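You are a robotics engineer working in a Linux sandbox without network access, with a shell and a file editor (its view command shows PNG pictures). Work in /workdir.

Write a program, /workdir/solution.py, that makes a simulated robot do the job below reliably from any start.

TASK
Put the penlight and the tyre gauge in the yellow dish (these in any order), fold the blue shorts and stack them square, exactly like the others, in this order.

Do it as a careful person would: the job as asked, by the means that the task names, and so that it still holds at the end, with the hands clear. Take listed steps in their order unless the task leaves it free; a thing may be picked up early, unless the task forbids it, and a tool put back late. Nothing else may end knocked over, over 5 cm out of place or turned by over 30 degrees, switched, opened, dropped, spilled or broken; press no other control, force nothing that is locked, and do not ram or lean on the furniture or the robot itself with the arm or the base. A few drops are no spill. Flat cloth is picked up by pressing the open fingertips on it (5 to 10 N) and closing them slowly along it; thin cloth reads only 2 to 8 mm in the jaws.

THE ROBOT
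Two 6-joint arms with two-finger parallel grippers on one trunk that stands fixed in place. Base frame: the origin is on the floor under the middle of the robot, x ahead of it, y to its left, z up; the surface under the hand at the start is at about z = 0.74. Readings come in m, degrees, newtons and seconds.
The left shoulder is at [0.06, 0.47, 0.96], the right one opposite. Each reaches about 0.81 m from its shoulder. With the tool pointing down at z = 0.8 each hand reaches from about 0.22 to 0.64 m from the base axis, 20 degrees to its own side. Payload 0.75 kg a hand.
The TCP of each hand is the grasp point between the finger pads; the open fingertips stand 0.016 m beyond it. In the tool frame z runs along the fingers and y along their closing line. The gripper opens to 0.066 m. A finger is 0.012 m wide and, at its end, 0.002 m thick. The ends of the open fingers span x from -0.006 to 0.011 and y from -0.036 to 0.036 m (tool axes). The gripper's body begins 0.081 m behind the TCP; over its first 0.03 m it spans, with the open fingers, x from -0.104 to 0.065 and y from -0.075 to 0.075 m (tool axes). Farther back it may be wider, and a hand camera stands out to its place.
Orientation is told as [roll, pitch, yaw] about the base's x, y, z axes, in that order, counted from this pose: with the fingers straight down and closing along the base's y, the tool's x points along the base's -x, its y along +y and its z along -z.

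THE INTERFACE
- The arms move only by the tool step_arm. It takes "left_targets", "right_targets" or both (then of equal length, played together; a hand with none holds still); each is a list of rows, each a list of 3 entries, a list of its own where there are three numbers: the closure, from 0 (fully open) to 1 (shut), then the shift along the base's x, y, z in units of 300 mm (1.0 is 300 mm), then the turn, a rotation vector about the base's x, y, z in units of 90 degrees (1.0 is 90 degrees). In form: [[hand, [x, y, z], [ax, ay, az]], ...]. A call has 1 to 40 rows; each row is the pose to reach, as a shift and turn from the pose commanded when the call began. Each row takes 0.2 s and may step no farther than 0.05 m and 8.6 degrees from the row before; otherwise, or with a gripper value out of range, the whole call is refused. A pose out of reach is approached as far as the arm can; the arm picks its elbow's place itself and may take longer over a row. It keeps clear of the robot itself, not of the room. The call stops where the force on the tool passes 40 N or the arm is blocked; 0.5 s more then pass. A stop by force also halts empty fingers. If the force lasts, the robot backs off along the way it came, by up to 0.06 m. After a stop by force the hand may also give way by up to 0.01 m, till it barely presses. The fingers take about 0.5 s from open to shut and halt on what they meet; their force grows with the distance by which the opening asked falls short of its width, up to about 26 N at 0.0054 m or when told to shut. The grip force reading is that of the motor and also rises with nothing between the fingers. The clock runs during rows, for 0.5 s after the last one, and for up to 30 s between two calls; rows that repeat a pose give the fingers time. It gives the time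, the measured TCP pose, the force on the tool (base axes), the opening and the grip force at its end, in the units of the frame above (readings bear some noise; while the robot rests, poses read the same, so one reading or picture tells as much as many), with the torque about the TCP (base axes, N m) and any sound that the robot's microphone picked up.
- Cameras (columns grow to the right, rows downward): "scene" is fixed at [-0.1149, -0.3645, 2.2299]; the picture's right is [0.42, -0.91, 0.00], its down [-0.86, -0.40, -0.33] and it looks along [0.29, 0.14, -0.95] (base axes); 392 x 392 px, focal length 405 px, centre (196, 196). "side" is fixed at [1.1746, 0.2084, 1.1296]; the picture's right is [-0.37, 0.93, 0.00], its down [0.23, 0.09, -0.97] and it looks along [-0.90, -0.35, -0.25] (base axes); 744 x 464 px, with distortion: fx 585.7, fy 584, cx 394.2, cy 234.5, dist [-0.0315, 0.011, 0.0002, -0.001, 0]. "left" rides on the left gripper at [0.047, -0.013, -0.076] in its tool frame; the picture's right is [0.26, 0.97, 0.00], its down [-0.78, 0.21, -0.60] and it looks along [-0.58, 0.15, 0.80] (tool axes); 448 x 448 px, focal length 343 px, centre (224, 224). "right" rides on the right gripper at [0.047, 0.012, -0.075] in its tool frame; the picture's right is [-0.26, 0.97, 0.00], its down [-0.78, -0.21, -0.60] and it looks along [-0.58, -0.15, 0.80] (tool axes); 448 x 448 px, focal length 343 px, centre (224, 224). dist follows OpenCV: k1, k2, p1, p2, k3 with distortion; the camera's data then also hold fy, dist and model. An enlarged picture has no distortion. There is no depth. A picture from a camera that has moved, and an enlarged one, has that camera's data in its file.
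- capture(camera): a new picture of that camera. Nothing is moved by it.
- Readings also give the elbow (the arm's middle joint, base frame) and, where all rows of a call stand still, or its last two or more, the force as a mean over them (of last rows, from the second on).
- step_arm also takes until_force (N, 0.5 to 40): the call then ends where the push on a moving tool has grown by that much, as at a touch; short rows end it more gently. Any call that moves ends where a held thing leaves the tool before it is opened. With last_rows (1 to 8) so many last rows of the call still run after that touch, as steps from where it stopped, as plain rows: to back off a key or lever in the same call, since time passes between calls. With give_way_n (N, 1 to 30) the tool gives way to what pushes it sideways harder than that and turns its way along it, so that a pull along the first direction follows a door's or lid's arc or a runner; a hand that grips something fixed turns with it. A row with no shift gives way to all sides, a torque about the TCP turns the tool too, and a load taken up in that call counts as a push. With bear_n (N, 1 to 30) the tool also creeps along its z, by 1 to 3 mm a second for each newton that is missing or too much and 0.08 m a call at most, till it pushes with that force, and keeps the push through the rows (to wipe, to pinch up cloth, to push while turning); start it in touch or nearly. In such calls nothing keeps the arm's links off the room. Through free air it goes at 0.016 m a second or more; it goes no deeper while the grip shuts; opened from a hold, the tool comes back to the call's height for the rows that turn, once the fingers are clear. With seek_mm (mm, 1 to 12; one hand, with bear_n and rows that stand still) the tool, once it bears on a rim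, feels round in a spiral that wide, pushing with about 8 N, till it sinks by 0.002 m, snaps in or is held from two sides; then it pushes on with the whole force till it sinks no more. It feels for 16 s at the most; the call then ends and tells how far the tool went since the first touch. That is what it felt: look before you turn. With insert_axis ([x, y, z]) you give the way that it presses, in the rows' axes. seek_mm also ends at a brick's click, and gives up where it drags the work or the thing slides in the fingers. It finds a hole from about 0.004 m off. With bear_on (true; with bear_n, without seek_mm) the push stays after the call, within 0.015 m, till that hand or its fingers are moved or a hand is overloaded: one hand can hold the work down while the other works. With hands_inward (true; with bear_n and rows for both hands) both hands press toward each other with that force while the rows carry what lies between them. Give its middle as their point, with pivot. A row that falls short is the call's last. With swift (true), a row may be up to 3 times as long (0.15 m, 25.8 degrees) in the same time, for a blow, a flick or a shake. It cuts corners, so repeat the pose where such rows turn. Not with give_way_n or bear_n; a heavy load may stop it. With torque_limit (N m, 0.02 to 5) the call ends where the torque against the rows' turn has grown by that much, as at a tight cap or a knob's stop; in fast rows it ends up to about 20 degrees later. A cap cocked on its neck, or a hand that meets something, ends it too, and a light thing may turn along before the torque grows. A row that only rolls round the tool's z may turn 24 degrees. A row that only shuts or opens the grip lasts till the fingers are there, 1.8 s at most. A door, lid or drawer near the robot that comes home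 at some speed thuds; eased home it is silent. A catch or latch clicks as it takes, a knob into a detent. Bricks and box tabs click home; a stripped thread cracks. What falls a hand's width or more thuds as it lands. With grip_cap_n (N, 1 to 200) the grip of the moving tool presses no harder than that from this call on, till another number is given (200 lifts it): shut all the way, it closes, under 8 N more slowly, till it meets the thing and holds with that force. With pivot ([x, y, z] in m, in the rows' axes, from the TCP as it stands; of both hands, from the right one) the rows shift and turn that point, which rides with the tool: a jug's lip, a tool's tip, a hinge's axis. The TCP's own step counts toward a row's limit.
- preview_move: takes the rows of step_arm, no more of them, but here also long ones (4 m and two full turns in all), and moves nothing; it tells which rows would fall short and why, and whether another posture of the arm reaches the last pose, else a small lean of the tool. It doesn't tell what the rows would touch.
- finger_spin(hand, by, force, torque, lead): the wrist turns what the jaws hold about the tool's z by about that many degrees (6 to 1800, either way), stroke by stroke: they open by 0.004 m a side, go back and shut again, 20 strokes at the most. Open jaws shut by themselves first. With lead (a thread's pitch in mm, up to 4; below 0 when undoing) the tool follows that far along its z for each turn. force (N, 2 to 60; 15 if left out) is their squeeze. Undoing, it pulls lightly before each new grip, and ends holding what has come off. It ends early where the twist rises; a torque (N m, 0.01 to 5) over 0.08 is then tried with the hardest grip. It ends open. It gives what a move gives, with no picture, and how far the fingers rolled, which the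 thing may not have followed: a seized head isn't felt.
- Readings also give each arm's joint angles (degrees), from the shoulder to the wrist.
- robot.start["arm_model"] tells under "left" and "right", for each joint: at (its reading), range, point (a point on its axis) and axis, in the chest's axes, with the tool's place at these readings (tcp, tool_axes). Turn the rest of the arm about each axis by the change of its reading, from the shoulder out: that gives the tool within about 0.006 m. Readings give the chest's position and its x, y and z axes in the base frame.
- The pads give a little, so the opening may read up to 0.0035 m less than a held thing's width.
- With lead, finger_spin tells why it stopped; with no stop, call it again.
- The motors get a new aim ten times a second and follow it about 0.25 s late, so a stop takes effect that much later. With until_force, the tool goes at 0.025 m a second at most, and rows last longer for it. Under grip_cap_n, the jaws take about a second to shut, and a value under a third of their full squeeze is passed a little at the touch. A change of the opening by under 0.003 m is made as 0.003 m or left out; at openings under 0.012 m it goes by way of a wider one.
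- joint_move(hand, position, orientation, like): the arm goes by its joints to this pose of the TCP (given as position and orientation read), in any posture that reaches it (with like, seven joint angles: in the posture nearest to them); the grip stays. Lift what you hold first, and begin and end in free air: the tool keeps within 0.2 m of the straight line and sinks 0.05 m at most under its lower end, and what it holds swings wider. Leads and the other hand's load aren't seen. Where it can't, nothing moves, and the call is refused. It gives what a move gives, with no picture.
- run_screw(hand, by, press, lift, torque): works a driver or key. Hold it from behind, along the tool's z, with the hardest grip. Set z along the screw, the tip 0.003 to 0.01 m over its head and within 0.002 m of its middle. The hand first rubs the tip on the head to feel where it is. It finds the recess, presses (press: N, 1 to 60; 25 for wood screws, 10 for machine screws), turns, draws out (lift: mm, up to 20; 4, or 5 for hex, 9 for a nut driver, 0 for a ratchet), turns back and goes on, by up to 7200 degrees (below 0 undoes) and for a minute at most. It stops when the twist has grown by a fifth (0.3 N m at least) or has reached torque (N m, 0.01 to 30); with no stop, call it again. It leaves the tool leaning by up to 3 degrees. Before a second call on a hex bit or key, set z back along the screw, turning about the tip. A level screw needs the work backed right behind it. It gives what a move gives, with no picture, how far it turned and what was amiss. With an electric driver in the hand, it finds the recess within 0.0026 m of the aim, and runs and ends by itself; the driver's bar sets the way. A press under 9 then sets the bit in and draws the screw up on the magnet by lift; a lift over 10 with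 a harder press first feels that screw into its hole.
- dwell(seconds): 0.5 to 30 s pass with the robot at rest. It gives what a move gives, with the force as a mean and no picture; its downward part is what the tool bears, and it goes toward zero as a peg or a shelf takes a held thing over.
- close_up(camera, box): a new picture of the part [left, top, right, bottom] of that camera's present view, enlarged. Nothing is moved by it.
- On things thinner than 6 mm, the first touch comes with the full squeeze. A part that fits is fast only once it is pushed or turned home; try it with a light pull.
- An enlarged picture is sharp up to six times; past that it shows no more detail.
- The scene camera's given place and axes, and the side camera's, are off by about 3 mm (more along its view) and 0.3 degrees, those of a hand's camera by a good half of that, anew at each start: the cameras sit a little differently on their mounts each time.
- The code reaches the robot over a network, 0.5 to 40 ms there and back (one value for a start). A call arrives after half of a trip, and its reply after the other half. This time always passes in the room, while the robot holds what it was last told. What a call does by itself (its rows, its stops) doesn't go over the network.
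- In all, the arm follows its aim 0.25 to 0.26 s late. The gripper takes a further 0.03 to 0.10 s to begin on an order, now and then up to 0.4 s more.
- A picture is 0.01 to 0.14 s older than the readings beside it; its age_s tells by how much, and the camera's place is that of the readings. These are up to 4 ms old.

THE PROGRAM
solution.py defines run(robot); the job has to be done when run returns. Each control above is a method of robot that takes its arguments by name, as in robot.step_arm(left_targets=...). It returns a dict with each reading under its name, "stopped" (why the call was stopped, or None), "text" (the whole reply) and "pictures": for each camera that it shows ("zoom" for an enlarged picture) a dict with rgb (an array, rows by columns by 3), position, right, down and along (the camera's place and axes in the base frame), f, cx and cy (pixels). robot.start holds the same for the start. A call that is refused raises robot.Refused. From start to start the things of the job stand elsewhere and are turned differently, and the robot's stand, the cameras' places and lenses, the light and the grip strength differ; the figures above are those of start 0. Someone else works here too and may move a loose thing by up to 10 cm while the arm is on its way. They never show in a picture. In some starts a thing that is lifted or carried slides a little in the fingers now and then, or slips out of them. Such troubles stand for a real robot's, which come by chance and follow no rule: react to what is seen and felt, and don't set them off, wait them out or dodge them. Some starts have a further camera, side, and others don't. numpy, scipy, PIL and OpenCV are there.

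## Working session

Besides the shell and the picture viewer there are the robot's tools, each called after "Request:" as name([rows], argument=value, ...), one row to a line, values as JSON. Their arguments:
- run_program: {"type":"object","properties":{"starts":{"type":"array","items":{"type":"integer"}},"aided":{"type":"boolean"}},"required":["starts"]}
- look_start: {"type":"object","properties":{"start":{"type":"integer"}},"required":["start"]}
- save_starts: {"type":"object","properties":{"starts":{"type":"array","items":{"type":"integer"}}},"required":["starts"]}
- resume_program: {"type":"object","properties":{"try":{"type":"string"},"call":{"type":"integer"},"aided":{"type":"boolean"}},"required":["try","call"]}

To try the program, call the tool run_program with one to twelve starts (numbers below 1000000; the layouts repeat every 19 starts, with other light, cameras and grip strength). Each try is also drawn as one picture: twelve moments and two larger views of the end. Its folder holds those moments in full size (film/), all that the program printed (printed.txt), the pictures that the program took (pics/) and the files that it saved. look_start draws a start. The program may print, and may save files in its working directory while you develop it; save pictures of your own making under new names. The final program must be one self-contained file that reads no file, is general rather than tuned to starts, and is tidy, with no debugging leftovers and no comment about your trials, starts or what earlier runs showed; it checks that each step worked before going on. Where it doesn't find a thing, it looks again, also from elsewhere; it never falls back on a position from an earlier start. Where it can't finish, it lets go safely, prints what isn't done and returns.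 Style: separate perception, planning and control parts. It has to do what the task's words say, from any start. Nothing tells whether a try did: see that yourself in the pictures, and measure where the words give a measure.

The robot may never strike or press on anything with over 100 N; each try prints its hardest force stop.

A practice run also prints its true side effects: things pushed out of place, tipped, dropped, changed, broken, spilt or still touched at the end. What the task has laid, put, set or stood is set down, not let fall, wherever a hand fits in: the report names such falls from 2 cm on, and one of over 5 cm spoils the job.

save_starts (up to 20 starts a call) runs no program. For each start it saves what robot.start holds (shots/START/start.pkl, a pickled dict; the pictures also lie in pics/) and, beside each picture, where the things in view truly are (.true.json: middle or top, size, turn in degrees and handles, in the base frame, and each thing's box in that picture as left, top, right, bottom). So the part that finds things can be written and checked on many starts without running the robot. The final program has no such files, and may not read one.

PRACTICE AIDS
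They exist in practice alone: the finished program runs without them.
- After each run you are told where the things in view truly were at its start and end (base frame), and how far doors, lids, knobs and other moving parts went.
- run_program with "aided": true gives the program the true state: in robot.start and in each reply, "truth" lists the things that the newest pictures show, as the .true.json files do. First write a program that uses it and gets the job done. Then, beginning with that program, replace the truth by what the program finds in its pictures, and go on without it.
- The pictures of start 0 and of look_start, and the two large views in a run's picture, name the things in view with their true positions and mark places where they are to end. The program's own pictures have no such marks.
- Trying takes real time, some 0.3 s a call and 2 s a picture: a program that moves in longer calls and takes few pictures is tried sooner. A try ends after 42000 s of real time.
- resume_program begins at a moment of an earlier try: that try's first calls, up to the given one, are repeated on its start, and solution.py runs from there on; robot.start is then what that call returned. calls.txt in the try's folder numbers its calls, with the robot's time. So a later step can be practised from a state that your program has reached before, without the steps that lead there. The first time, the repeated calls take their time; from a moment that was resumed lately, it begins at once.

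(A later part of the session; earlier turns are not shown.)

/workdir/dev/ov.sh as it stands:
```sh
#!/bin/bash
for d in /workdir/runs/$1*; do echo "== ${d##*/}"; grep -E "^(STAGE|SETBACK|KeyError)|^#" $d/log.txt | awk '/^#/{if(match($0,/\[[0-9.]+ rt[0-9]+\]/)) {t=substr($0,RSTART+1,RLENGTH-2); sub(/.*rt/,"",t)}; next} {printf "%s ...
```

```bash
cd /workdir && cat src/e_job.py && cat src/c_control.py
```

```text
# ----------------------------------------------------------------------------
# The job as a whole
# ----------------------------------------------------------------------------

class Job:
    """Does the steps in their order, and leaves the pile and the tray where they were."""

    FOLDING_TRIES = 10
    PATIENCE = 1700.0

    def __init__(self, robot):
        self.workplace = Workplace(robot)
        self.tidier = Tidier(self.workplace)
        self.spreader = Spreader(self.workplace)
        self.folder = Folder(self.workplace)
        self.tray_home = self.workplace.look_at_tray().frame
        self.pile_home = self.workplace.look_at_pile()
        self.pile_fetched = False
        self.stacked = False

    def steps(self):
        return [
            ("the penlight is not in the dish", lambda: self.tidier.put_in_dish("penlight", "tyre gauge")),
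            ("the tyre gauge is not in the dish", lambda: self.tidier.put_in_dish("tyre gauge", "penlight")),
            ("the shorts are not folded and stacked", self.fold_and_stack),
            ("the pile is not back in its place", self.return_pile),
            ("the tray is not back in its place", self.return_tray),
            ("the dish does not hold both things at the end", self.check_dish),
        ]

    def attempt(self, step):
        """Does a step, and gives the reason if it fails."""
        try:
            step()
        except (Setback, self.workplace.arms.robot.Refused) as failure:
            return str(failure)
        except (ValueError, IndexError):
            return "a picture does not show what it should"
        return None

    def fold_and_stack(self):
        workplace = self.workplace
        self.tidier.slide_tray(tray_aside(workplace.table, workplace.look_at_tray()))
        dish = workplace.look_for("dish")
        aside, stacking = pile_aside(workplace.table, workplace.look_at_pile(), dish), stacking_place(workplace.table, dish)
        self.tidier.slide_pile(aside, 0.03)
        for tries_left in reversed(range(self.FOLDING_TRIES)):
            reason = self.attempt(self.fold) or self.attempt(lambda: self.stack(stacking))
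            if reason is None:
                return
            last = not tries_left or self.out_of_patience()
            if self.pile_fetched and not (last and self.stacked):
                self.make_room(aside)
            if last:
                self.spreader.put_down()
                raise Setback(reason)

    def fold(self):
        self.spreader.take_waistband()
        self.folder.halve(self.folder.lay_flat())
        self.folder.fold_across()

    def stack(self, stacking):
        """Brings the pile to where both hands reach over it, and lays the folded shorts on it till they lie square."""
        folder = self.folder
        pack, hold = folder.set_aside(stacking)
        for _ in range(3):
            self.pile_fetched = True
            self.workplace.look_at_pile()
            self.tidier.slide_pile(stacking, 0.02)
            holds = folder.lay_on_pile(pack, hold)
            self.stacked = True
            if folder.lies_square():
                return
            if self.out_of_patience():
                break
            folder.take_back(holds)
            self.stacked = False
            pack, hold = folder.set_aside(stacking)
        raise Setback("the shorts do not lie square on the pile")

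    def out_of_patience(self):
        return self.workplace.arms.readings["clock"] > self.PATIENCE

    def make_room(self, aside):
        """Parts the shorts from the pile, and moves the pile out of their way again."""
        if self.workplace.waist_corner is None:
            self.spreader.take_off_pile()
        else:
            self.workplace.hands.leave_lying()
        self.stacked = False
        self.workplace.look_at_pile()
        self.tidier.slide_pile(aside, 0.03)
        self.pile_fetched = False

    def return_pile(self):
        self.workplace.look_at_pile()
        if self.stacked:
            self.tidier.push_stack(self.pile_home)
        else:
            self.tidier.slide_pile(self.pile_home, 0.025)

    def return_tray(self):
        if not self.stacked and not touches(self.workplace.tray, self.workplace.find_shorts(), 0.0):
            raise Setback("the shorts lie in its way")
        self.tidier.slide_tray(self.tray_home)

    def check_dish(self):
        self.tidier.put_in_dish("penlight", "tyre gauge")
        self.tidier.put_in_dish("tyre gauge", "penlight")

    def clear_hands(self):
        """Sets down whatever is still held, and takes the hands away."""
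        arms, hands = self.workplace.arms, self.workplace.hands
        for hand in HANDS:
            if arms.aim[hand].closure > 0.94:
                if arms.opening(hand) > EMPTY:
                    point = hands.fingertips(hand)
                    arms.shift({hand: (self.workplace.ground(point) + 0.02 - point[2]) * UP}, step=0.03)
                hands.let_go(hand, 0.02)
        arms.park()


def run(robot):
    try:
        job = Job(robot)
    except (Setback, robot.Refused) as failure:
        print(f"Nothing is done: {failure}.")
        return
    for shortcoming, step in job.steps():
        reason = job.attempt(step)
        job.attempt(job.clear_hands)
        if reason:
            print(f"Not done: {shortcoming} ({reason}).")


# ----------------------------------------------------------------------------
# Control
# ----------------------------------------------------------------------------

ROW_STEP, ROW_TURN = 0.048, 8.0
SHUT = 1.0
EMPTY = 0.0006
PARKING = {hand: Goal(SHOULDER[hand] + (0.05, 0.26 * SIDE[hand], 0.04), tool_axes(45.0 * SIDE[hand])) for hand in HANDS}


def closure_for(opening):
    return float(np.clip(1 - opening / FULL_OPENING, 0, 1))


def stiffness(hand, point):
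    """Newtons for each metre that the hand is told to go beyond what it touches."""
    return np.interp(distance(point, SHOULDER[hand]), [0.35, 0.5, 0.7], [1800, 1200, 550])


class Arms:
    """Moves the arms through absolute poses and keeps track of what they were told."""

    def __init__(self, robot):
        self.robot = robot
        self.readings = robot.start if "left_position" in robot.start else robot.dwell(seconds=0.5)
        self.aim = {hand: Goal(self.position(hand), self.axes(hand), closure_for(self.opening(hand))) for hand in HANDS}
        self.parked_error = {}

    def position(self, hand):
        return np.array(self.readings[hand + "_position"])

    def axes(self, hand):
        return Rotation.from_euler("xyz", self.readings[hand + "_orientation"], degrees=True).as_matrix() @ DOWN

    def force(self, hand):
        return np.array(self.readings[hand + "_contact_force"])

    def torque(self, hand):
        return np.array(self.readings[hand + "_wrist_torque"])

    def opening(self, hand):
        return self.readings[hand + "_opening"]

    def grip_force(self, hand):
        return self.readings[hand + "_grip_force"]

    def error(self, hand):
        return self.position(hand) - self.aim[hand].position

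    def move(self, *waypoints, step=ROW_STEP, hold=0, **options):
        """Goes through waypoints, each a Goal per hand. Tells whether the last was reached."""
        hands = [hand for hand in HANDS if any(hand in waypoint for waypoint in waypoints)]
        rows = [{hand: self.aim[hand] for hand in hands}]
        for waypoint in waypoints:
            rows += self._rows_between(rows[-1], waypoint, step)
        rows = rows[1:] + rows[-1:] * hold
        return all(self._play(rows[first:first + 40], options) for first in range(0, len(rows), 40))

    @staticmethod
    def _rows_between(start, waypoint, step):
        end = {hand: Goal(*(old if new is None else new for old, new in zip(goal, waypoint.get(hand, Goal()))))
               for hand, goal in start.items()}
        count = int(np.ceil(max(max(np.linalg.norm(end[hand].position - goal.position) / step,
                                    angle_between(end[hand].axes, goal.axes) / ROW_TURN, 1) for hand, goal in start.items())))
        return [{hand: blend(goal, end[hand], share)._replace(closure=goal.closure + share * (end[hand].closure - goal.closure))
                 for hand, goal in start.items()} for share in np.arange(1, count + 1) / count]

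    def _play(self, rows, options):
        targets = {}
        for hand in rows[0]:
            origin = self.aim[hand]
            targets[hand + "_targets"] = [
                [float(np.clip(row[hand].closure, 0, 1)), ((row[hand].position - origin.position) / 0.3).tolist(),
                 (Rotation.from_matrix(row[hand].axes @ origin.axes.T).as_rotvec() / (np.pi / 2)).tolist()]
                for row in rows]
        self.readings = self.robot.step_arm(**targets, **options)
        shortfall = re.search(r"\(row (\d+):[^)]*short by ([\d.]+) m", self.readings["text"])
        reached = not self.readings["stopped"] and "out of reach" not in self.readings["text"]
        for hand, goal in rows[-1].items():
            if reached:
                self.aim[hand] = goal
            elif shortfall and not self.readings["stopped"] and float(shortfall[2]) < 0.012:
                self.aim[hand] = rows[int(shortfall[1]) - 1][hand]
            else:
                self.aim[hand] = Goal(self.position(hand), self.axes(hand), goal.closure)
        return reached

    def orient(self, positions, options):
        """Picks orientations for some hands that keep them clear of each other and of a hand that holds still."""
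        still = {hand: self.aim[hand] for hand in HANDS if hand not in options}
        return choose_orientations({**positions, **{hand: aim.position for hand, aim in still.items()}},
                                   {**options, **{hand: (aim.axes[None], np.zeros(1)) for hand, aim in still.items()}})

    def carry(self, *places, **options):
        """Goes through places, each a (position, yaw[, lean]) per hand, leaning the tool as the reach demands."""
        waypoints = []
        for place in places:
            before = waypoints[-1] if waypoints else self.aim
            positions = {hand: np.array(wish[0], float) for hand, wish in place.items()}
            axes = self.orient(positions, {
                hand: carry_options(hand, positions[hand], *wish[1:], before=before[hand]) for hand, wish in place.items()})
            waypoints.append({hand: Goal(positions[hand], axes[hand]) for hand in place})
        return self.move(*waypoints, **options)

    def travel(self, goals):
        """Takes hands to poses by way of free air."""
        if all(distance(self.aim[hand].position, goal.position) < 0.07
               and angle_between(self.aim[hand].axes, goal.axes) < 60 for hand, goal in goals.items()):
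            return self.move(goals)
        return self.move(*free_ways(self.aim, goals))

    def shift(self, offsets, closure=None, **options):
        return self.move({hand: Goal(self.aim[hand].position + offset, None, closure)
                          for hand, offset in offsets.items()}, **options)

    def settle(self, positions, tolerance=0.004):
        """Brings the hands to positions as they are read, against the joints' friction."""
        for _ in range(3):
            offsets = {hand: position - self.position(hand) for hand, position in positions.items()}
            if max(map(np.linalg.norm, offsets.values())) < tolerance or not self.shift(offsets):
                break

    def set_closure(self, hands, *closures, **options):
        return self.move(*({hand: Goal(closure=closure) for hand in hands} for closure in closures), **options)

    def withdraw(self, hands, height=0.07):
        """Draws the hands back along their fingers."""
        return self.shift({hand: -height * self.aim[hand].axes[:, 2] + 0.02 * UP for hand in hands})

    def is_parked(self, hand):
        return distance(self.aim[hand].position, PARKING[hand].position) < 0.06

    def park(self, hands=HANDS):
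        """Swings hands out of the scene camera's view of the table, unless they are shut on something."""
        goals = {hand: PARKING[hand] for hand in hands if self.aim[hand].closure < 0.95 and not self.is_parked(hand)}
        if goals and self.travel(goals):
            for hand in goals:
                self._allow_for_creep(hand)

    def _allow_for_creep(self, hand):
        """Bearing on something shifts the robot's own aim, which shows as a changed error at the parking place."""
        creep = self.error(hand) - self.parked_error.setdefault(hand, self.error(hand))
        if np.linalg.norm(creep) > 0.01:
            self.aim[hand] = self.aim[hand]._replace(position=self.aim[hand].position + creep)


Pinch = namedtuple("Pinch", "point line opening freedom flips", defaults=((0.0, 180.0),))


class Hands:
    """Takes hold of things and of cloth, and lets them go."""

    PRESS = 11.0
    GRIP = 28.0

    def __init__(self, arms):
        self.arms = arms

    def hover(self, pinches, later_turn=0.0, height=0.04, setback=0.0):
        """Brings the fingers over the points, closing along the lines."""
        arms = self.arms
        axes = arms.orient({hand: pinch.point + FINGERTIP * UP for hand, pinch in pinches.items()}, {
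            hand: pinch_options(hand, pinch.point, pinch.line, pinch.freedom, later_turn, flips=pinch.flips)
            for hand, pinch in pinches.items()})
        goals = {}
        for hand, pinch in pinches.items():
            position = pinch.point + height * UP + axes[hand] @ (setback, 0, -FINGERTIP)
            goals[hand] = Goal(position, axes[hand], closure_for(pinch.opening))
        return arms.travel(goals)

    def fingertips(self, hand):
        return self.arms.position(hand) + FINGERTIP * self.arms.axes(hand)[:, 2]

    def holds(self):
        return {hand: self.fingertips(hand) for hand in HANDS}

    def tool_place(self, hand, point):
        """Where the tool stands when its fingertips are at a point."""
        return point - FINGERTIP * self.arms.axes(hand)[:, 2]

    def lower(self, hand, point, clear=0.035):
        """Takes the fingertips to a point from straight above, or until they touch; tells how far above it they end."""
        arms, place = self.arms, self.tool_place(hand, point)
        arms.settle({hand: place + clear * UP}, 0.003)
        arms.shift({hand: place - arms.position(hand) + 0.005 * UP}, step=0.012)
        for _ in range(8):
            offset = place - arms.position(hand)
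            if offset[2] > -0.002 or arms.force(hand)[2] > 6 or not arms.shift({hand: np.clip(offset, -0.006, 0.006)}):
                break
        if arms.force(hand)[2] > 6:
            arms.shift({hand: 0.003 * UP})
        return arms.position(hand)[2] - place[2]

    def shut(self, hands):
        """Shuts the fingers, and once more from a little wider where the grip stays weak."""
        arms = self.arms
        for again in range(3):
            if again:
                arms.move({hand: Goal(closure=closure_for(arms.opening(hand) + 0.004)) for hand in hands})
            if not arms.set_closure(hands, SHUT, grip_cap_n=self.GRIP):
                arms.set_closure(hands, SHUT)
            hands = [hand for hand in hands if arms.opening(hand) > EMPTY and arms.grip_force(hand) < 15]
            if not hands:
                break

    def let_go(self, hand, margin=0.008):
        """Opens just enough to free a thing and rises off it."""
        self.arms.set_closure([hand], closure_for(self.arms.opening(hand) + margin))
        self.arms.withdraw([hand])

    def press(self, points, force=PRESS, level=False):
        """Presses the fingertips on the cloth; if asked, so that both of them bear."""
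        arms = self.arms
        aim = {hand: self.tool_place(hand, point) - arms.error(hand) * [0.7, 0.7, 0] - 0.7 * force / stiffness(hand, point) * UP
               for hand, point in points.items()}
        arms.move({hand: Goal(at(aim[hand], arms.aim[hand].position[2])) for hand in aim},
                  {hand: Goal(aim[hand] + 0.018 * UP) for hand in aim}, {hand: Goal(aim[hand]) for hand in aim}, step=0.02)
        self._bear(points, force)
        if level:
            for angle in (4.0, 2.0, 1.0):
                self._roll_level(points, angle)
            self._bear(points, force)

    def _bear(self, points, force):
        arms = self.arms
        for _ in range(5):
            lacks = {hand: force - arms.force(hand)[2] for hand, point in points.items()
                     if arms.force(hand)[2] < force - 1.5 and self.fingertips(hand)[2] > point[2] - 0.018}
            gaps = {hand: max(self.fingertips(hand)[2] - points[hand][2], 0) * (lack > force - 3) for hand, lack in lacks.items()}
            if not lacks or not arms.shift({hand: -min(gaps[hand] + (lack + 1) / stiffness(hand, points[hand]), 0.015) * UP
                                            for hand, lack in lacks.items()}):
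                break

    def _roll_level(self, points, angle):
        """Lifts the fingers, rolls them the way the wrist's torque shows, and presses again."""
        arms, goals, lifts = self.arms, {}, {}
        for hand, point in points.items():
            aim = arms.aim[hand]
            torque = arms.torque(hand) - FINGERTIP * np.cross(arms.axes(hand)[:, 2], arms.force(hand))
            position = aim.position + 0.6 * at(point - self.fingertips(hand), 0)
            rolled = rolled_about_tips(position, aim.axes, angle * np.sign(torque @ hinge_of(aim.axes)))
            slack = min(posture(hand, rolled[0] + rise * UP, rolled[1]).slack for rise in (-0.01, 0.07))
            goals[hand] = Goal(*rolled) if slack > 0.5 else Goal(aim.position, aim.axes)
            lifts[hand] = (max(arms.error(hand)[2], 0) + 0.03) * UP
        raised = {hand: goal._replace(position=goal.position + lifts[hand]) for hand, goal in goals.items()}
        arms.move({hand: Goal(arms.aim[hand].position + lifts[hand]) for hand in goals}, raised, raised, goals, step=0.025)

    def pinch(self, points, least=EMPTY, deeper=None, lift=0.025, force=PRESS, level=True, tug=False):
        """Gathers cloth under the hovering fingers and lifts it; tells whether each hand holds at least this thickness.

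        With a step for each hand that leads deeper into the cloth, a thin hold is put back and tried again there.
        """
        arms, points, thin = self.arms, dict(points), list(points)
        closures = {hand: arms.aim[hand].closure for hand in points}
        for again in range(4 if deeper else 1):
            if again:
                self.put_back({hand: points[hand] for hand in thin}, closures)
                points.update({hand: points[hand] + at(deeper[hand], 0) / again for hand in thin})
            self.press({hand: points[hand] for hand in thin}, force + again, level and not again)
            self.shut(thin)
            arms.move({hand: Goal(arms.position(hand) + lift * UP) for hand in thin}, step=0.02)
            if tug and all(arms.opening(hand) > least for hand in points):
                self.tug()
            thin = [hand for hand in points if not least < arms.opening(hand) < 0.025]
            if not thin:
                break
        return not thin

    def tug(self):
        """Pulls the hands apart for a moment, which draws out layers that are barely caught."""
        before = {hand: Goal(self.arms.aim[hand].position) for hand in HANDS}
        self.stretch(self.span() + 0.04, 10.0)
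        self.arms.move(before)
        self.tighten(HANDS)

    def put_back(self, points, closures):
        """Sets pinched cloth down where it was, and smooths it by opening the fingers on it."""
        self.press(points, 6.0)
        self.arms.move({hand: Goal(closure=closures[hand]) for hand in points})
        self.arms.move({hand: Goal(self.tool_place(hand, point) + 0.05 * UP) for hand, point in points.items()})

    def approach(self, hand, path, height, way=None):
        """Brings the shut fingers over the start of a path, in a posture that can follow it."""
        axes = self.arms.orient({hand: path[0] + FINGERTIP * UP}, {hand: path_options(hand, path, way)})[hand]
        self.arms.travel({hand: Goal(path[0] + height * UP - FINGERTIP * axes[:, 2], axes, 0.9)})

    def drag(self, hand, path, force=6.0):
        """Presses the fingers on something flat and takes it along a path."""
        arms = self.arms
        self.approach(hand, path, 0.045)
        self.press({hand: path[0]}, force + 3)
        lead = arms.aim[hand].position - at(self.fingertips(hand) - path[0], 0) - path[0]
        arms.move(*({hand: Goal(point + lead)} for point in path[1:]), step=0.025, bear_n=force)
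        arms.shift({hand: at(path[-1] - self.fingertips(hand), 0)}, bear_n=force)
        arms.withdraw([hand], 0.09)

    def push(self, hand, start, end, tips_first=True):
        """Moves the fingertips just above the table from one point to another, and tells where they got."""
        arms, way = self.arms, at(unit((end - start)[:2]), 0)
        self.approach(hand, [start, end], 0.08, way[:2] if tips_first else None)
        self.lower(hand, start, 0.06)
        arms.shift({hand: at(end - self.fingertips(hand) - 0.004 * way, 0)}, step=0.02)
        for _ in range(3):
            offset = end - self.fingertips(hand)
            if offset @ way < 0.002 or not arms.shift({hand: at(offset, max(offset[2], -0.004))}):
                break
        reached = self.fingertips(hand)
        arms.shift({hand: -0.035 * way + 0.01 * UP})
        arms.withdraw([hand], 0.09)
        return reached

    def slide(self, hand, offset, turn):
        """Moves what is gripped over the table, leaning along the fingers' faces as the reach demands."""
        arms = self.arms
        point, line = self.fingertips(hand) + offset, heading(arms.aim[hand].axes[:, 1]) + turn
        axes, cost = pinch_options(hand, point, line, 0, tilt=tilt_of(arms.aim[hand].axes))
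        cost = cost + 1000 * (axes[:, :, 1] @ arms.aim[hand].axes[:, 1] < 0)
        axes = arms.orient({hand: point}, {hand: (axes, cost)})[hand]
        arms.move({hand: Goal(point - FINGERTIP * axes[:, 2] - arms.error(hand), axes)}, step=0.025)

    def holds_cloth(self, hand):
        return self.arms.aim[hand].closure > 0.94 and EMPTY < self.arms.opening(hand) < 0.025

    def both_hold(self):
        return all(map(self.holds_cloth, HANDS))

    def holds_thing(self, hand):
        return 0.012 < self.arms.opening(hand) < 0.036

    def tighten(self, hands):
        weak = [hand for hand in hands if self.holds_cloth(hand) and self.arms.grip_force(hand) < 15]
        if weak:
            self.arms.set_closure(weak, 0.95, SHUT)

    def span(self):
        return float(np.linalg.norm(self.arms.position("left") - self.arms.position("right")))

    def stretch(self, longest, pull=7.5):
        """Moves the hands apart until the cloth is taut, and gives the span."""
        arms = self.arms
        while self.span() < longest:
            apart = unit(arms.position("left") - arms.position("right"))
            if (arms.force("right") - arms.force("left")) @ apart / 2 > pull:
                arms.shift({hand: -0.004 * SIDE[hand] * apart for hand in HANDS})
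                break
            if not arms.shift({hand: 0.012 * SIDE[hand] * apart for hand in HANDS}):
                break
        return self.span()

    def lay(self, places):
        """Takes what hangs from both hands to a first place, lets it settle and lays it through the others."""
        for _ in range(3):
            laid = self.arms.carry(places[0], hold=4) and self.arms.carry(*places[1:], step=0.035)
            if not self.both_hold():
                raise Setback("the shorts slip out of the fingers")
            if laid:
                return
        raise Setback("the arms do not get through the laying")

    def release(self, hands, opening=0.045):
        self.arms.set_closure(hands, closure_for(opening))
        self.arms.withdraw(hands, 0.06)

    def leave_lying(self):
        """Lowers the hands that are shut to the table, and takes both hands away."""
        arms = self.arms
        shut = [hand for hand in HANDS if arms.aim[hand].closure > 0.94]
        if shut:
            arms.shift({hand: min(TABLE + 0.02 - self.fingertips(hand)[2], 0) * UP for hand in shut}, step=0.03)
            self.release(shut)
        arms.park()
```

Request:
run_program(starts=[209,210,211,212,213,214,216,217,218,221,222,227], aided=true)

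```text
start 209: the program ran to its end; ended at 5 s after 6 calls; force stops 0; side effects: none; picture: runs/036_start209/film.png
truly, at the start (base frame, m): penlight middle [0.282, 0.1, 0.751], turned -90.0 degrees; yellow dish inside top [0.32, -0.67, 0.744], turned -90.0 degrees; tyre gauge middle [0.343, 0.278, 0.749], turned -22.0 degrees; blue shorts middle [0.521, 0.103, 0.777], its own corners (two of the hem, then the upper outer ends) [[0.509, 0.058, 0.745], [0.639, 0.064, 0.745], [0.64, 0.168, 0.75], [0.493, 0.197, 0.746]], the middle of its top edge [0.597, 0.122, 0.745], 18% lying open; grey laundry tray middle [0.542, 0.109, 0.762], turned -1.0 degrees
truly, at the end (base frame, m): penlight middle [0.282, 0.1, 0.751], turned -90.0 degrees; yellow dish inside top [0.32, -0.67, 0.744], turned -90.0 degrees; tyre gauge middle [0.343, 0.278, 0.749], turned -22.0 degrees; blue shorts middle [0.521, 0.103, 0.777], its own corners (two of the hem, then the upper outer ends) [[0.509, 0.058, 0.745], [0.639, 0.064, 0.745], [0.64, 0.168, 0.75], [0.493, 0.197, 0.746]], the middle of its top edge [0.597, 0.122, 0.745], 18% lying open; yellow dish middle [0.32, -0.67, 0.752], turned -90.0 degrees
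Nothing is done: the pile is not to be seen.

start 210: the program ran to its end; ended at 622 s after 403 calls; force stops 0; side effects: none; picture: runs/036_start210/film.png
truly, at the start (base frame, m): penlight middle [0.301, 0.319, 0.751], turned 115.0 degrees; yellow dish inside top [0.27, -0.32, 0.744], turned -90.0 degrees; tyre gauge middle [0.29, 0.574, 0.749], turned 156.0 degrees; blue shorts middle [0.513, 0.505, 0.777], its own corners (two of the hem, then the upper outer ends) [[0.5, 0.46, 0.745], [0.63, 0.462, 0.745], [0.635, 0.566, 0.75], [0.488, 0.6, 0.746]], the middle of its top edge [0.589, 0.521, 0.745], 18% lying open; grey laundry tray middle [0.534, 0.51, 0.762], turned -3.0 degrees; yellow dish middle [0.27, -0.32, 0.752], turned -90.0 degrees; folded blue shorts middle [0.534, -0.274, 0.764], turned -92.0 degrees; folded blue shorts middle [0.525, -0.272, 0.748], turned -95.0 degrees
truly, at the end (base frame, m): penlight middle [0.257, -0.304, 0.755], turned 71.0 degrees; yellow dish inside top [0.275, -0.322, 0.744], turned -87.0 degrees; tyre gauge middle [0.29, -0.304, 0.753], turned 83.0 degrees; blue shorts middle [0.529, -0.273, 0.783], its own corners (two of the hem, then the upper outer ends) [[0.609, -0.404, 0.787], [0.604, -0.419, 0.774], [0.668, -0.34, 0.801], [0.677, -0.292, 0.784]], the middle of its top edge [0.68, -0.182, 0.787], 30% lying open

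start 211: the program ran to its end; ended at 1305 s after 757 calls; force stops 2, the hardest at 49 N; side effects: work shorts is still touched; picture: runs/036_start211/film.png
truly, at the start (base frame, m): penlight middle [0.461, 0.478, 0.751], turned 80.0 degrees; yellow dish inside top [0.42, -0.37, 0.744], turned -90.0 degrees; tyre gauge middle [0.399, 0.481, 0.749], turned -108.0 degrees; blue shorts middle [0.644, 0.415, 0.777], its own corners (two of the hem, then the upper outer ends) [[0.632, 0.37, 0.745], [0.762, 0.375, 0.745], [0.764, 0.48, 0.75], [0.617, 0.51, 0.746]], the middle of its top edge [0.72, 0.434, 0.745], 18% lying open; yellow dish middle [0.42, -0.37, 0.752], turned -90.0 degrees; folded blue shorts middle [0.68, -0.392, 0.764], turned -88.0 degrees; folded blue shorts middle [0.673, -0.394, 0.748], turned -91.0 degrees
truly, at the end (base frame, m): penlight middle [0.401, -0.357, 0.755], turned 87.0 degrees; yellow dish inside top [0.42, -0.37, 0.744], turned -90.0 degrees; tyre gauge middle [0.434, -0.369, 0.753], turned -94.0 degrees; blue shorts middle [0.561, 0.081, 0.763], its own corners (two of the hem, then the upper outer ends) [[0.41, 0.307, 0.743], [0.419, -0.122, 0.75], [0.699, -0.059, 0.761], [0.735, 0.131, 0.751]], the middle of its top edge [0.667, 0.029, 0.745], 51% lying open; yellow dish middle [0.42, -0.37, 0.752], turned -90.0 degrees
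ERR KeyError('dev cap')

start 212: the program ran to its end; ended at 1237 s after 778 calls; force stops 0; side effects: work shorts is still touched; picture: runs/036_start212/film.png
truly, at the start (base frame, m): penlight middle [0.283, 0.304, 0.751], turned 177.0 degrees; yellow dish inside top [0.27, -0.52, 0.744], turned -90.0 degrees; tyre gauge middle [0.39, 0.041, 0.749], turned -26.0 degrees; blue shorts middle [0.49, 0.247, 0.777], its own corners (two of the hem, then the upper outer ends) [[0.488, 0.2, 0.745], [0.614, 0.232, 0.745], [0.594, 0.335, 0.75], [0.444, 0.333, 0.746]], the middle of its top edge [0.561, 0.28, 0.745], 18% lying open; grey laundry tray middle [0.509, 0.257, 0.762], turned 10.0 degrees
truly, at the end (base frame, m): penlight middle [0.256, -0.507, 0.755], turned 75.0 degrees; yellow dish inside top [0.271, -0.52, 0.744], turned -90.0 degrees; tyre gauge middle [0.287, -0.522, 0.753], turned -92.0 degrees; blue shorts middle [0.37, 0.008, 0.748], its own corners (two of the hem, then the upper outer ends) [[0.454, -0.222, 0.741], [0.48, -0.234, 0.767], [0.436, 0.218, 0.778], [0.438, 0.222, 0.751]], the middle of its top edge [0.275, 0.25, 0.749], 45% lying open
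ERR KeyError('dev cap')

start 213: the program ran to its end; ended at 1208 s after 698 calls; force stops 1, the hardest at 42 N; side effects: work shorts is still touched; picture: runs/036_start213/film.png
truly, at the start (base frame, m): penlight middle [0.352, 0.516, 0.751], turned 118.0 degrees; yellow dish inside top [0.37, -0.42, 0.744], turned -90.0 degrees; tyre gauge middle [0.527, 0.224, 0.749], turned -26.0 degrees; blue shorts middle [0.59, 0.456, 0.777], its own corners (two of the hem, then the upper outer ends) [[0.587, 0.41, 0.745], [0.714, 0.441, 0.745], [0.694, 0.544, 0.75], [0.544, 0.543, 0.746]], the middle of its top edge [0.66, 0.49, 0.745], 18% lying open; grey laundry tray middle [0.609, 0.466, 0.762], turned 10.0 degrees
truly, at the end (base frame, m): penlight middle [0.347, -0.405, 0.755], turned 93.0 degrees; yellow dish inside top [0.37, -0.42, 0.744], turned -90.0 degrees; tyre gauge middle [0.383, -0.423, 0.753], turned -87.0 degrees; blue shorts middle [0.656, -0.016, 0.751], its own corners (two of the hem, then the upper outer ends) [[0.678, -0.192, 0.783], [0.73, 0.275, 0.798], [0.433, 0.109, 0.748], [0.518, -0.246, 0.752]], the middle of its top edge [0.475, -0.072, 0.744], 64% lying open; folded blue shorts middle [0.689, -0.457, 0.748], turned -105.0 degrees; folded blue shorts middle [0.69, -0.467, 0.764], turned -103.0 degrees; grey laundry tray middle [0.777, 0.518, 0.762], turned 8.0 degrees; yellow dish middle [0.37, -0.42, 0.752], turned -90.0 degrees
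ERR KeyError('dev cap')

start 214: the program ran to its end; ended at 1028 s after 692 calls; force stops 0; side effects: work shorts pile was pushed out of place; work shorts is still touched; picture: runs/036_start214/film.png
truly, at the start (base frame, m): penlight middle [0.288, 0.385, 0.751], turned 64.0 degrees; yellow dish inside top [0.27, -0.42, 0.744], turned -90.0 degrees; tyre gauge middle [0.374, 0.292, 0.749], turned 168.0 degrees; blue shorts middle [0.468, 0.465, 0.777], its own corners (two of the hem, then the upper outer ends) [[0.458, 0.42, 0.745], [0.588, 0.431, 0.745], [0.585, 0.535, 0.75], [0.437, 0.558, 0.746]], the middle of its top edge [0.543, 0.487, 0.745], 18% lying open; grey laundry tray middle [0.489, 0.472, 0.762], turned 1.0 degrees; folded blue shorts middle [0.504, -0.313, 0.764], turned -65.0 degrees; folded blue shorts middle [0.487, -0.301, 0.748], turned -68.0 degrees
truly, at the end (base frame, m): penlight middle [0.251, -0.402, 0.755], turned 73.0 degrees; yellow dish inside top [0.267, -0.42, 0.744], turned -92.0 degrees; tyre gauge middle [0.282, -0.408, 0.753], turned 83.0 degrees; blue shorts middle [0.698, 0.069, 0.754], its own corners (two of the hem, then the upper outer ends) [[0.695, -0.219, 0.752], [0.505, 0.269, 0.752], [0.756, 0.323, 0.769], [0.64, 0.032, 0.741]], the middle of its top edge [0.674, 0.18, 0.745], 46% lying open; folded blue shorts middle [0.485, -0.433, 0.748], turned -93.0 degrees; folded blue shorts middle [0.493, -0.432, 0.764], turned -90.0 degrees; grey laundry tray middle [0.478, 0.553, 0.762], turned -3.0 degrees
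ERR KeyError('dev cap')

start 216: the program ran to its end; ended at 1157 s after 734 calls; force stops 0; side effects: work shorts pile was pushed out of place; work shorts is still touched; picture: runs/036_start216/film.png
truly, at the start (base frame, m): penlight middle [0.384, 0.471, 0.751], turned -126.0 degrees; yellow dish inside top [0.37, -0.52, 0.744], turned -90.0 degrees; tyre gauge middle [0.381, 0.287, 0.749], turned 149.0 degrees; blue shorts middle [0.6, 0.296, 0.777], its own corners (two of the hem, then the upper outer ends) [[0.58, 0.254, 0.745], [0.709, 0.236, 0.745], [0.73, 0.338, 0.75], [0.59, 0.394, 0.746]], the middle of its top edge [0.678, 0.3, 0.745], 18% lying open; grey laundry tray middle [0.621, 0.298, 0.762], turned -12.0 degrees
truly, at the end (base frame, m): penlight middle [0.35, -0.531, 0.755], turned -90.0 degrees; yellow dish inside top [0.37, -0.52, 0.744], turned -90.0 degrees; tyre gauge middle [0.384, -0.513, 0.753], turned 88.0 degrees; blue shorts middle [0.411, -0.147, 0.783], its own corners (two of the hem, then the upper outer ends) [[0.485, -0.303, 0.773], [0.48, -0.305, 0.79], [0.574, -0.183, 0.777], [0.548, -0.167, 0.806]], the middle of its top edge [0.537, 0.002, 0.784], 30% lying open; folded blue shorts middle [0.43, -0.15, 0.764], turned -78.0 degrees; folded blue shorts middle [0.425, -0.146, 0.748], turned -81.0 degrees; yellow dish middle [0.37, -0.52, 0.752], turned -90.0 degrees
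ERR KeyError('dev cap')

start 217: the program ran to its end; ended at 250 s after 218 calls; force stops 0; side effects: work shorts on the floor; picture: runs/036_start217/film.png
truly, at the start (base frame, m): penlight middle [0.439, 0.425, 0.751], turned 111.0 degrees; yellow dish inside top [0.42, -0.37, 0.744], turned -90.0 degrees; tyre gauge middle [0.399, 0.305, 0.749], turned 105.0 degrees; blue shorts middle [0.621, 0.473, 0.777], its own corners (two of the hem, then the upper outer ends) [[0.609, 0.428, 0.745], [0.74, 0.432, 0.745], [0.742, 0.537, 0.75], [0.594, 0.567, 0.746]], the middle of its top edge [0.697, 0.49, 0.745], 18% lying open
truly, at the end (base frame, m): penlight middle [0.398, -0.348, 0.755], turned 85.0 degrees; yellow dish inside top [0.42, -0.37, 0.744], turned -90.0 degrees; tyre gauge middle [0.432, -0.354, 0.753], turned 85.0 degrees; blue shorts middle [0.288, 0.025, 0.023], its own corners (two of the hem, then the upper outer ends) [[0.195, 0.211, 0.011], [0.398, 0.092, 0.002], [0.244, -0.203, 0.001], [0.156, 0.013, 0.068]], the middle of its top edge [0.211, -0.143, 0.037], 35% lying open
Not done: the shorts are not folded and stacked (the shorts are not to be seen).
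Not done: the tray is not back in its place (the shorts are not to be seen).

start 218: the program ran to its end; ended at 1218 s after 751 calls; force stops 0; side effects: work shorts pile was pushed out of place; work shorts is still touched; picture: runs/036_start218/film.png
truly, at the start (base frame, m): penlight middle [0.248, 0.442, 0.751], turned -69.0 degrees; yellow dish inside top [0.27, -0.42, 0.744], turned -90.0 degrees; tyre gauge middle [0.27, 0.209, 0.749], turned -80.0 degrees; blue shorts middle [0.475, 0.473, 0.777], its own corners (two of the hem, then the upper outer ends) [[0.458, 0.43, 0.745], [0.588, 0.419, 0.745], [0.603, 0.522, 0.75], [0.46, 0.57, 0.746]], the middle of its top edge [0.553, 0.482, 0.745], 18% lying open; yellow dish middle [0.27, -0.42, 0.752], turned -90.0 degrees; folded blue shorts middle [0.497, -0.328, 0.764], turned -109.0 degrees; folded blue shorts middle [0.5, -0.315, 0.748], turned -111.0 degrees; grey laundry tray middle [0.497, 0.476, 0.762], turned -9.0 degrees
truly, at the end (base frame, m): penlight middle [0.251, -0.418, 0.755], turned -104.0 degrees; yellow dish inside top [0.27, -0.42, 0.744], turned -90.0 degrees; tyre gauge middle [0.285, -0.419, 0.753], turned -91.0 degrees; blue shorts middle [0.383, 0.245, 0.922], its own corners (two of the hem, then the upper outer ends) [[0.361, 0.253, 0.749], [0.35, 0.073, 0.743], [0.333, 0.356, 0.902], [0.356, 0.295, 1.21]], the middle of its top edge [0.335, 0.305, 1.087], 14% lying open; yellow dish middle [0.27, -0.42, 0.752], turned -90.0 degrees
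ERR KeyError('dev cap')

start 221: the program ran to its end; ended at 551 s after 368 calls; force stops 0; side effects: none; picture: runs/036_start221/film.png
truly, at the start (base frame, m): penlight middle [0.296, 0.483, 0.751], turned 156.0 degrees; yellow dish inside top [0.32, -0.47, 0.744], turned -90.0 degrees; tyre gauge middle [0.33, 0.408, 0.749], turned -32.0 degrees; blue shorts middle [0.556, 0.4, 0.777], its own corners (two of the hem, then the upper outer ends) [[0.535, 0.359, 0.745], [0.663, 0.337, 0.745], [0.686, 0.439, 0.75], [0.548, 0.498, 0.746]], the middle of its top edge [0.634, 0.402, 0.745], 18% lying open; grey laundry tray middle [0.577, 0.402, 0.762], turned -14.0 degrees
truly, at the end (base frame, m): penlight middle [0.304, -0.454, 0.755], turned 84.0 degrees; yellow dish inside top [0.321, -0.47, 0.744], turned -90.0 degrees; tyre gauge middle [0.337, -0.467, 0.753], turned -93.0 degrees; blue shorts middle [0.562, -0.386, 0.781], its own corners (two of the hem, then the upper outer ends) [[0.636, -0.555, 0.777], [0.609, -0.53, 0.776], [0.706, -0.397, 0.808], [0.727, -0.409, 0.787]], the middle of its top edge [0.696, -0.235, 0.788], 32% lying open; yellow dish middle [0.321, -0.47, 0.752], turned -90.0 degrees

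start 222: the program ran to its end; ended at 1281 s after 764 calls; force stops 1, the hardest at 40 N; side effects: work shorts pile was pushed out of place; work shorts is still touched; picture: runs/036_start222/film.png
truly, at the start (base frame, m): penlight middle [0.425, 0.518, 0.751], turned -106.0 degrees; yellow dish inside top [0.42, -0.37, 0.744], turned -90.0 degrees; tyre gauge middle [0.37, 0.393, 0.749], turned 66.0 degrees; blue shorts middle [0.624, 0.47, 0.777], its own corners (two of the hem, then the upper outer ends) [[0.609, 0.426, 0.745], [0.74, 0.423, 0.745], [0.748, 0.527, 0.75], [0.603, 0.566, 0.746]], the middle of its top edge [0.701, 0.483, 0.745], 18% lying open; grey laundry tray middle [0.645, 0.475, 0.762], turned -6.0 degrees
truly, at the end (base frame, m): penlight middle [0.389, -0.393, 0.755], turned -79.0 degrees; yellow dish inside top [0.408, -0.381, 0.744], turned -85.0 degrees; tyre gauge middle [0.421, -0.378, 0.753], turned 96.0 degrees; blue shorts middle [0.501, -0.021, 0.915], its own corners (two of the hem, then the upper outer ends) [[0.48, 0.287, 1.134], [0.463, -0.291, 1.159], [0.591, -0.222, 0.746], [0.561, 0.1, 0.744]], the middle of its top edge [0.52, -0.06, 0.742], 25% lying open; yellow dish middle [0.408, -0.381, 0.752], turned -85.0 degrees
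ERR KeyError('dev cap')

start 227: the program ran to its end; ended at 587 s after 397 calls; force stops 0; side effects: none; picture: runs/036_start227/film.png
truly, at the start (base frame, m): penlight middle [0.245, 0.14, 0.751], turned 156.0 degrees; yellow dish inside top [0.27, -0.62, 0.744], turned -90.0 degrees; tyre gauge middle [0.244, 0.372, 0.749], turned 61.0 degrees; blue shorts middle [0.448, 0.265, 0.777], its own corners (two of the hem, then the upper outer ends) [[0.432, 0.221, 0.745], [0.563, 0.217, 0.745], [0.572, 0.321, 0.75], [0.427, 0.361, 0.746]], the middle of its top edge [0.525, 0.278, 0.745], 18% lying open; grey laundry tray middle [0.469, 0.269, 0.762], turned -6.0 degrees
truly, at the end (base frame, m): penlight middle [0.253, -0.592, 0.755], turned 84.0 degrees; yellow dish inside top [0.27, -0.62, 0.744], turned -90.0 degrees; tyre gauge middle [0.287, -0.613, 0.753], turned -85.0 degrees; blue shorts middle [0.59, -0.632, 0.783], its own corners (two of the hem, then the upper outer ends) [[0.619, -0.82, 0.781], [0.561, -0.797, 0.773], [0.7, -0.704, 0.816], [0.709, -0.721, 0.777]], the middle of its top edge [0.768, -0.56, 0.788], 30% lying open; yellow dish middle [0.27, -0.62, 0.752], turned -90.0 degrees
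```

```bash
cd /workdir && dev/ov.sh 036
```

```text
== 036_start209

== 036_start210
room(110) corner(199) tail(313) trail(772) trail(1106) drawin(1199) ends(1342) endedTrue(1611) hung(1611) lay(1611) flat(1728) line(2166) halved(2352) packed(3036) fetched(3611) stacked(4300) square(4310) push(4310) pushed(4630) end(4640) 
== 036_start211
room(104) corner(214) tail(455) trail(943) trail(1268) drawin(1359) ends(1517) endedTrue(1732) hung(1732) lay(1732) flat(1843) !!right_hand_does_not_reach(2092) corner(2092) retake(2092) retaken(2150) tail(2150) trail(2354) tail(2662) trail(2938) drawin(3025) ends(3178) endedTrue(3422) hung(3422) lay(3422) flat(3583) !!right_hand_does_not_reach(4112) corner(4112) retake(4112) retaken(4183) tail(4183) trail(4415) tail(4527) trail(4658) tail(4771) trail(4918) tail(5002) trail(5145) tail(5312) trail(5480) trail(5639) drawin(5687) ends(5763) endedTrue(5910) hung(5910) lay(5910) flat(5987) !!right_hand_does_not_reach(6438) corner(6438) retake(6438) retaken(6504) tail(6504) trail(6724) tail(6817) trail(6942) tail(7038) trail(7177) tail(7255) trail(7394) tail(7469) trail(7577) tail(7655) trail(7784) drawin(7822) ends(7889) endedTrue(7982) hung(7982) lay(7982) flat(8050) line(8207) 'devcap'(8207) 
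== 036_start212
room(123) corner(318) tail(583) trail(889) trail(1176) drawin(1279) ends(1428) endedTrue(1646) hung(1646) lay(1646) flat(1757) line(2566) halved(2775) packed(3499) !!shorts_are_not_folded_neatly(3619) corner(3619) retake(3619) retaken(3726) tail(3726) trail(4025) trail(4191) drawin(4241) ends(4324) endedTrue(4459) hung(4459) lay(4459) flat(4531) line(4882) halved(4982) !!shorts_are_not_halved_neatly(4985) corner(4985) retake(4985) retaken(5023) tail(5023) trail(5251) tail(5463) trail(5686) trail(5835) drawin(5885) ends(5960) endedFalse(6102) tail(6148) trail(6308) trail(6453) trail(6607) trail(6748) trail(6946) !!waistband_is_not_found_(7125) corner(7125) tail(7172) trail(7280) drawin(7315) ends(7368) endedTrue(7457) hung(7457) lay(7457) flat(7507) line(8048) halved(8145) 'devcap'(8210) 
== 036_start213
room(112) corner(311) tail(578) trail(939) trail(1316) drawin(1406) ends(1562) endedTrue(1815) hung(1815) lay(1815) flat(1909) line(2624) halved(2856) packed(3558) !!shorts_are_not_folded_neatly(3666) corner(3666) retake(3666) retaken(3869) tail(3869) trail(4212) trail(4398) drawin(4456) ends(4545) endedFalse(4545) tail(4545) tail(4971) trail(5080) drawin(5135) ends(5221) endedFalse(5221) tail(5221) tail(5618) trail(5775) drawin(5821) ends(5896) endedFalse(5896) tail(5896) !!waistband_is_not_found_(6174) corner(6174) tail(6217) trail(6316) drawin(6370) ends(6462) endedFalse(6462) tail(6462) tail(6892) trail(6993) drawin(7034) ends(7104) endedTrue(7203) hung(7203) lay(7203) flat(7260) !!right_hand_does_not_reach(7633) corner(7633) retake(7633) retaken(7659) tail(7659) tail(8043) trail(8186) drawin(8225) 'devcap'(8225) 
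== 036_start214
room(103) corner(214) tail(466) trail(885) trail(1196) drawin(1290) ends(1444) endedTrue(1745) hung(1745) lay(1745) flat(1928) line(2577) halved(2772) !!shorts_are_not_halved_neatly(2775) corner(2775) retake(2775) retaken(2880) tail(2880) trail(3268) trail(3553) trail(3864) trail(4031) trail(4300) trail(4563) trail(4825) trail(5007) trail(5234) trail(5491) trail(5801) !!waistband_is_not_found_(6031) corner(6031) tail(6031) trail(6226) trail(6385) trail(6655) trail(6799) trail(6976) trail(7153) trail(7366) trail(7559) tail(7849) trail(8059) 'devcap'(8201) 
== 036_start216
room(120) corner(307) tail(690) trail(1081) trail(1403) drawin(1497) ends(1650) endedTrue(1823) hung(1823) lay(1823) flat(1916) line(2677) halved(2877) !!shorts_are_not_halved_neatly(2880) corner(2880) retake(2880) retaken(2945) tail(2945) trail(3260) trail(3557) trail(3865) trail(4061) trail(4263) trail(4455) trail(4694) trail(4964) trail(5200) trail(5470) tail(5632) !!waistband_is_not_found_(5757) corner(5757) tail(5804) trail(5945) drawin(5986) ends(6059) endedFalse(6059) tail(6059) tail(6333) trail(6427) drawin(6469) ends(6539) endedTrue(6652) hung(6652) lay(6652) flat(6724) line(7274) halved(7377) packed(7638) fetched(7900) 'devcap'(8204) 
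== 036_start217
room(147) corner(264) tail(376) trail(797) trail(1156) drawin(1250) !!shorts_are_not_where_they(1436) corner(1436) !!shorts_are_not_to_be(1436) corner(1436) !!shorts_are_not_to_be(1436) corner(1436) !!shorts_are_not_to_be(1436) corner(1436) !!shorts_are_not_to_be(1436) corner(1436) !!shorts_are_not_to_be(1436) corner(1436) !!shorts_are_not_to_be(1436) corner(1436) !!shorts_are_not_to_be(1436) corner(1436) !!shorts_are_not_to_be(1436) corner(1436) !!shorts_are_not_to_be(1436) down(1436) !!shorts_are_not_to_be(1436) push(1436) pushed(1591) !!shorts_are_not_to_be(1591) end(1591) 
== 036_start218
room(207) corner(324) tail(436) trail(883) trail(1231) drawin(1331) ends(1483) endedTrue(1744) hung(1744) lay(1744) flat(1848) line(2440) halved(2674) packed(3291) fetched(3984) stacked(4362) back(4366) packed(4601) !!shorts_are_not_folded_neatly(4665) corner(4725) retake(4725) retaken(4763) tail(4763) trail(4967) trail(5125) tail(5368) trail(5539) trail(5691) drawin(5733) ends(5803) endedTrue(5936) hung(5936) lay(5936) flat(6008) line(6570) halved(6678) !!shorts_are_not_halved_neatly(6683) corner(6683) retake(6683) retaken(6829) tail(6829) trail(7013) trail(7142) drawin(7183) ends(7261) endedTrue(7365) hung(7365) lay(7365) flat(7414) line(7651) halved(7743) packed(8022) !!shorts_are_not_folded_neatly(8064) corner(8064) retake(8064) retaken(8114) tail(8114) 'devcap'(8208) 
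== 036_start221
room(105) corner(295) tail(421) trail(723) trail(997) drawin(1091) ends(1239) endedTrue(1495) hung(1495) lay(1495) flat(1623) line(2068) halved(2229) packed(2844) fetched(3484) stacked(4064) square(4067) push(4067) pushed(4201) end(4213) 
== 036_start222
room(113) corner(189) tail(340) trail(767) trail(1098) trail(1437) trail(1753) drawin(1817) ends(1913) endedTrue(2062) hung(2062) lay(2062) flat(2277) line(2795) halved(3019) packed(3660) !!pile_does_not_slide_to(4783) corner(4838) retake(4838) retaken(4972) tail(4972) trail(5197) tail(5320) trail(5439) drawin(5516) ends(5592) endedTrue(5708) hung(5708) lay(5708) flat(5871) line(6200) halved(6306) !!shorts_are_not_halved_neatly(6309) corner(6309) retake(6309) retaken(6446) tail(6446) trail(6615) trail(6754) trail(6890) trail(7010) drawin(7048) ends(7117) endedTrue(7201) hung(7201) lay(7201) flat(7258) !!right_hand_does_not_reach(7479) corner(7479) retake(7479) !!left_hand_does_not_reach(7498) corner(7498) tail(7498) trail(7709) tail(7795) trail(7899) tail(7984) trail(8082) 'devcap'(8208) 
== 036_start227
room(207) corner(414) tail(639) trail(984) trail(1246) drawin(1338) ends(1483) endedTrue(1688) hung(1688) lay(1688) flat(1812) line(2249) halved(2453) packed(3212) fetched(3968) stacked(4428) square(4435) push(4435) pushed(4638) end(4650) 
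```

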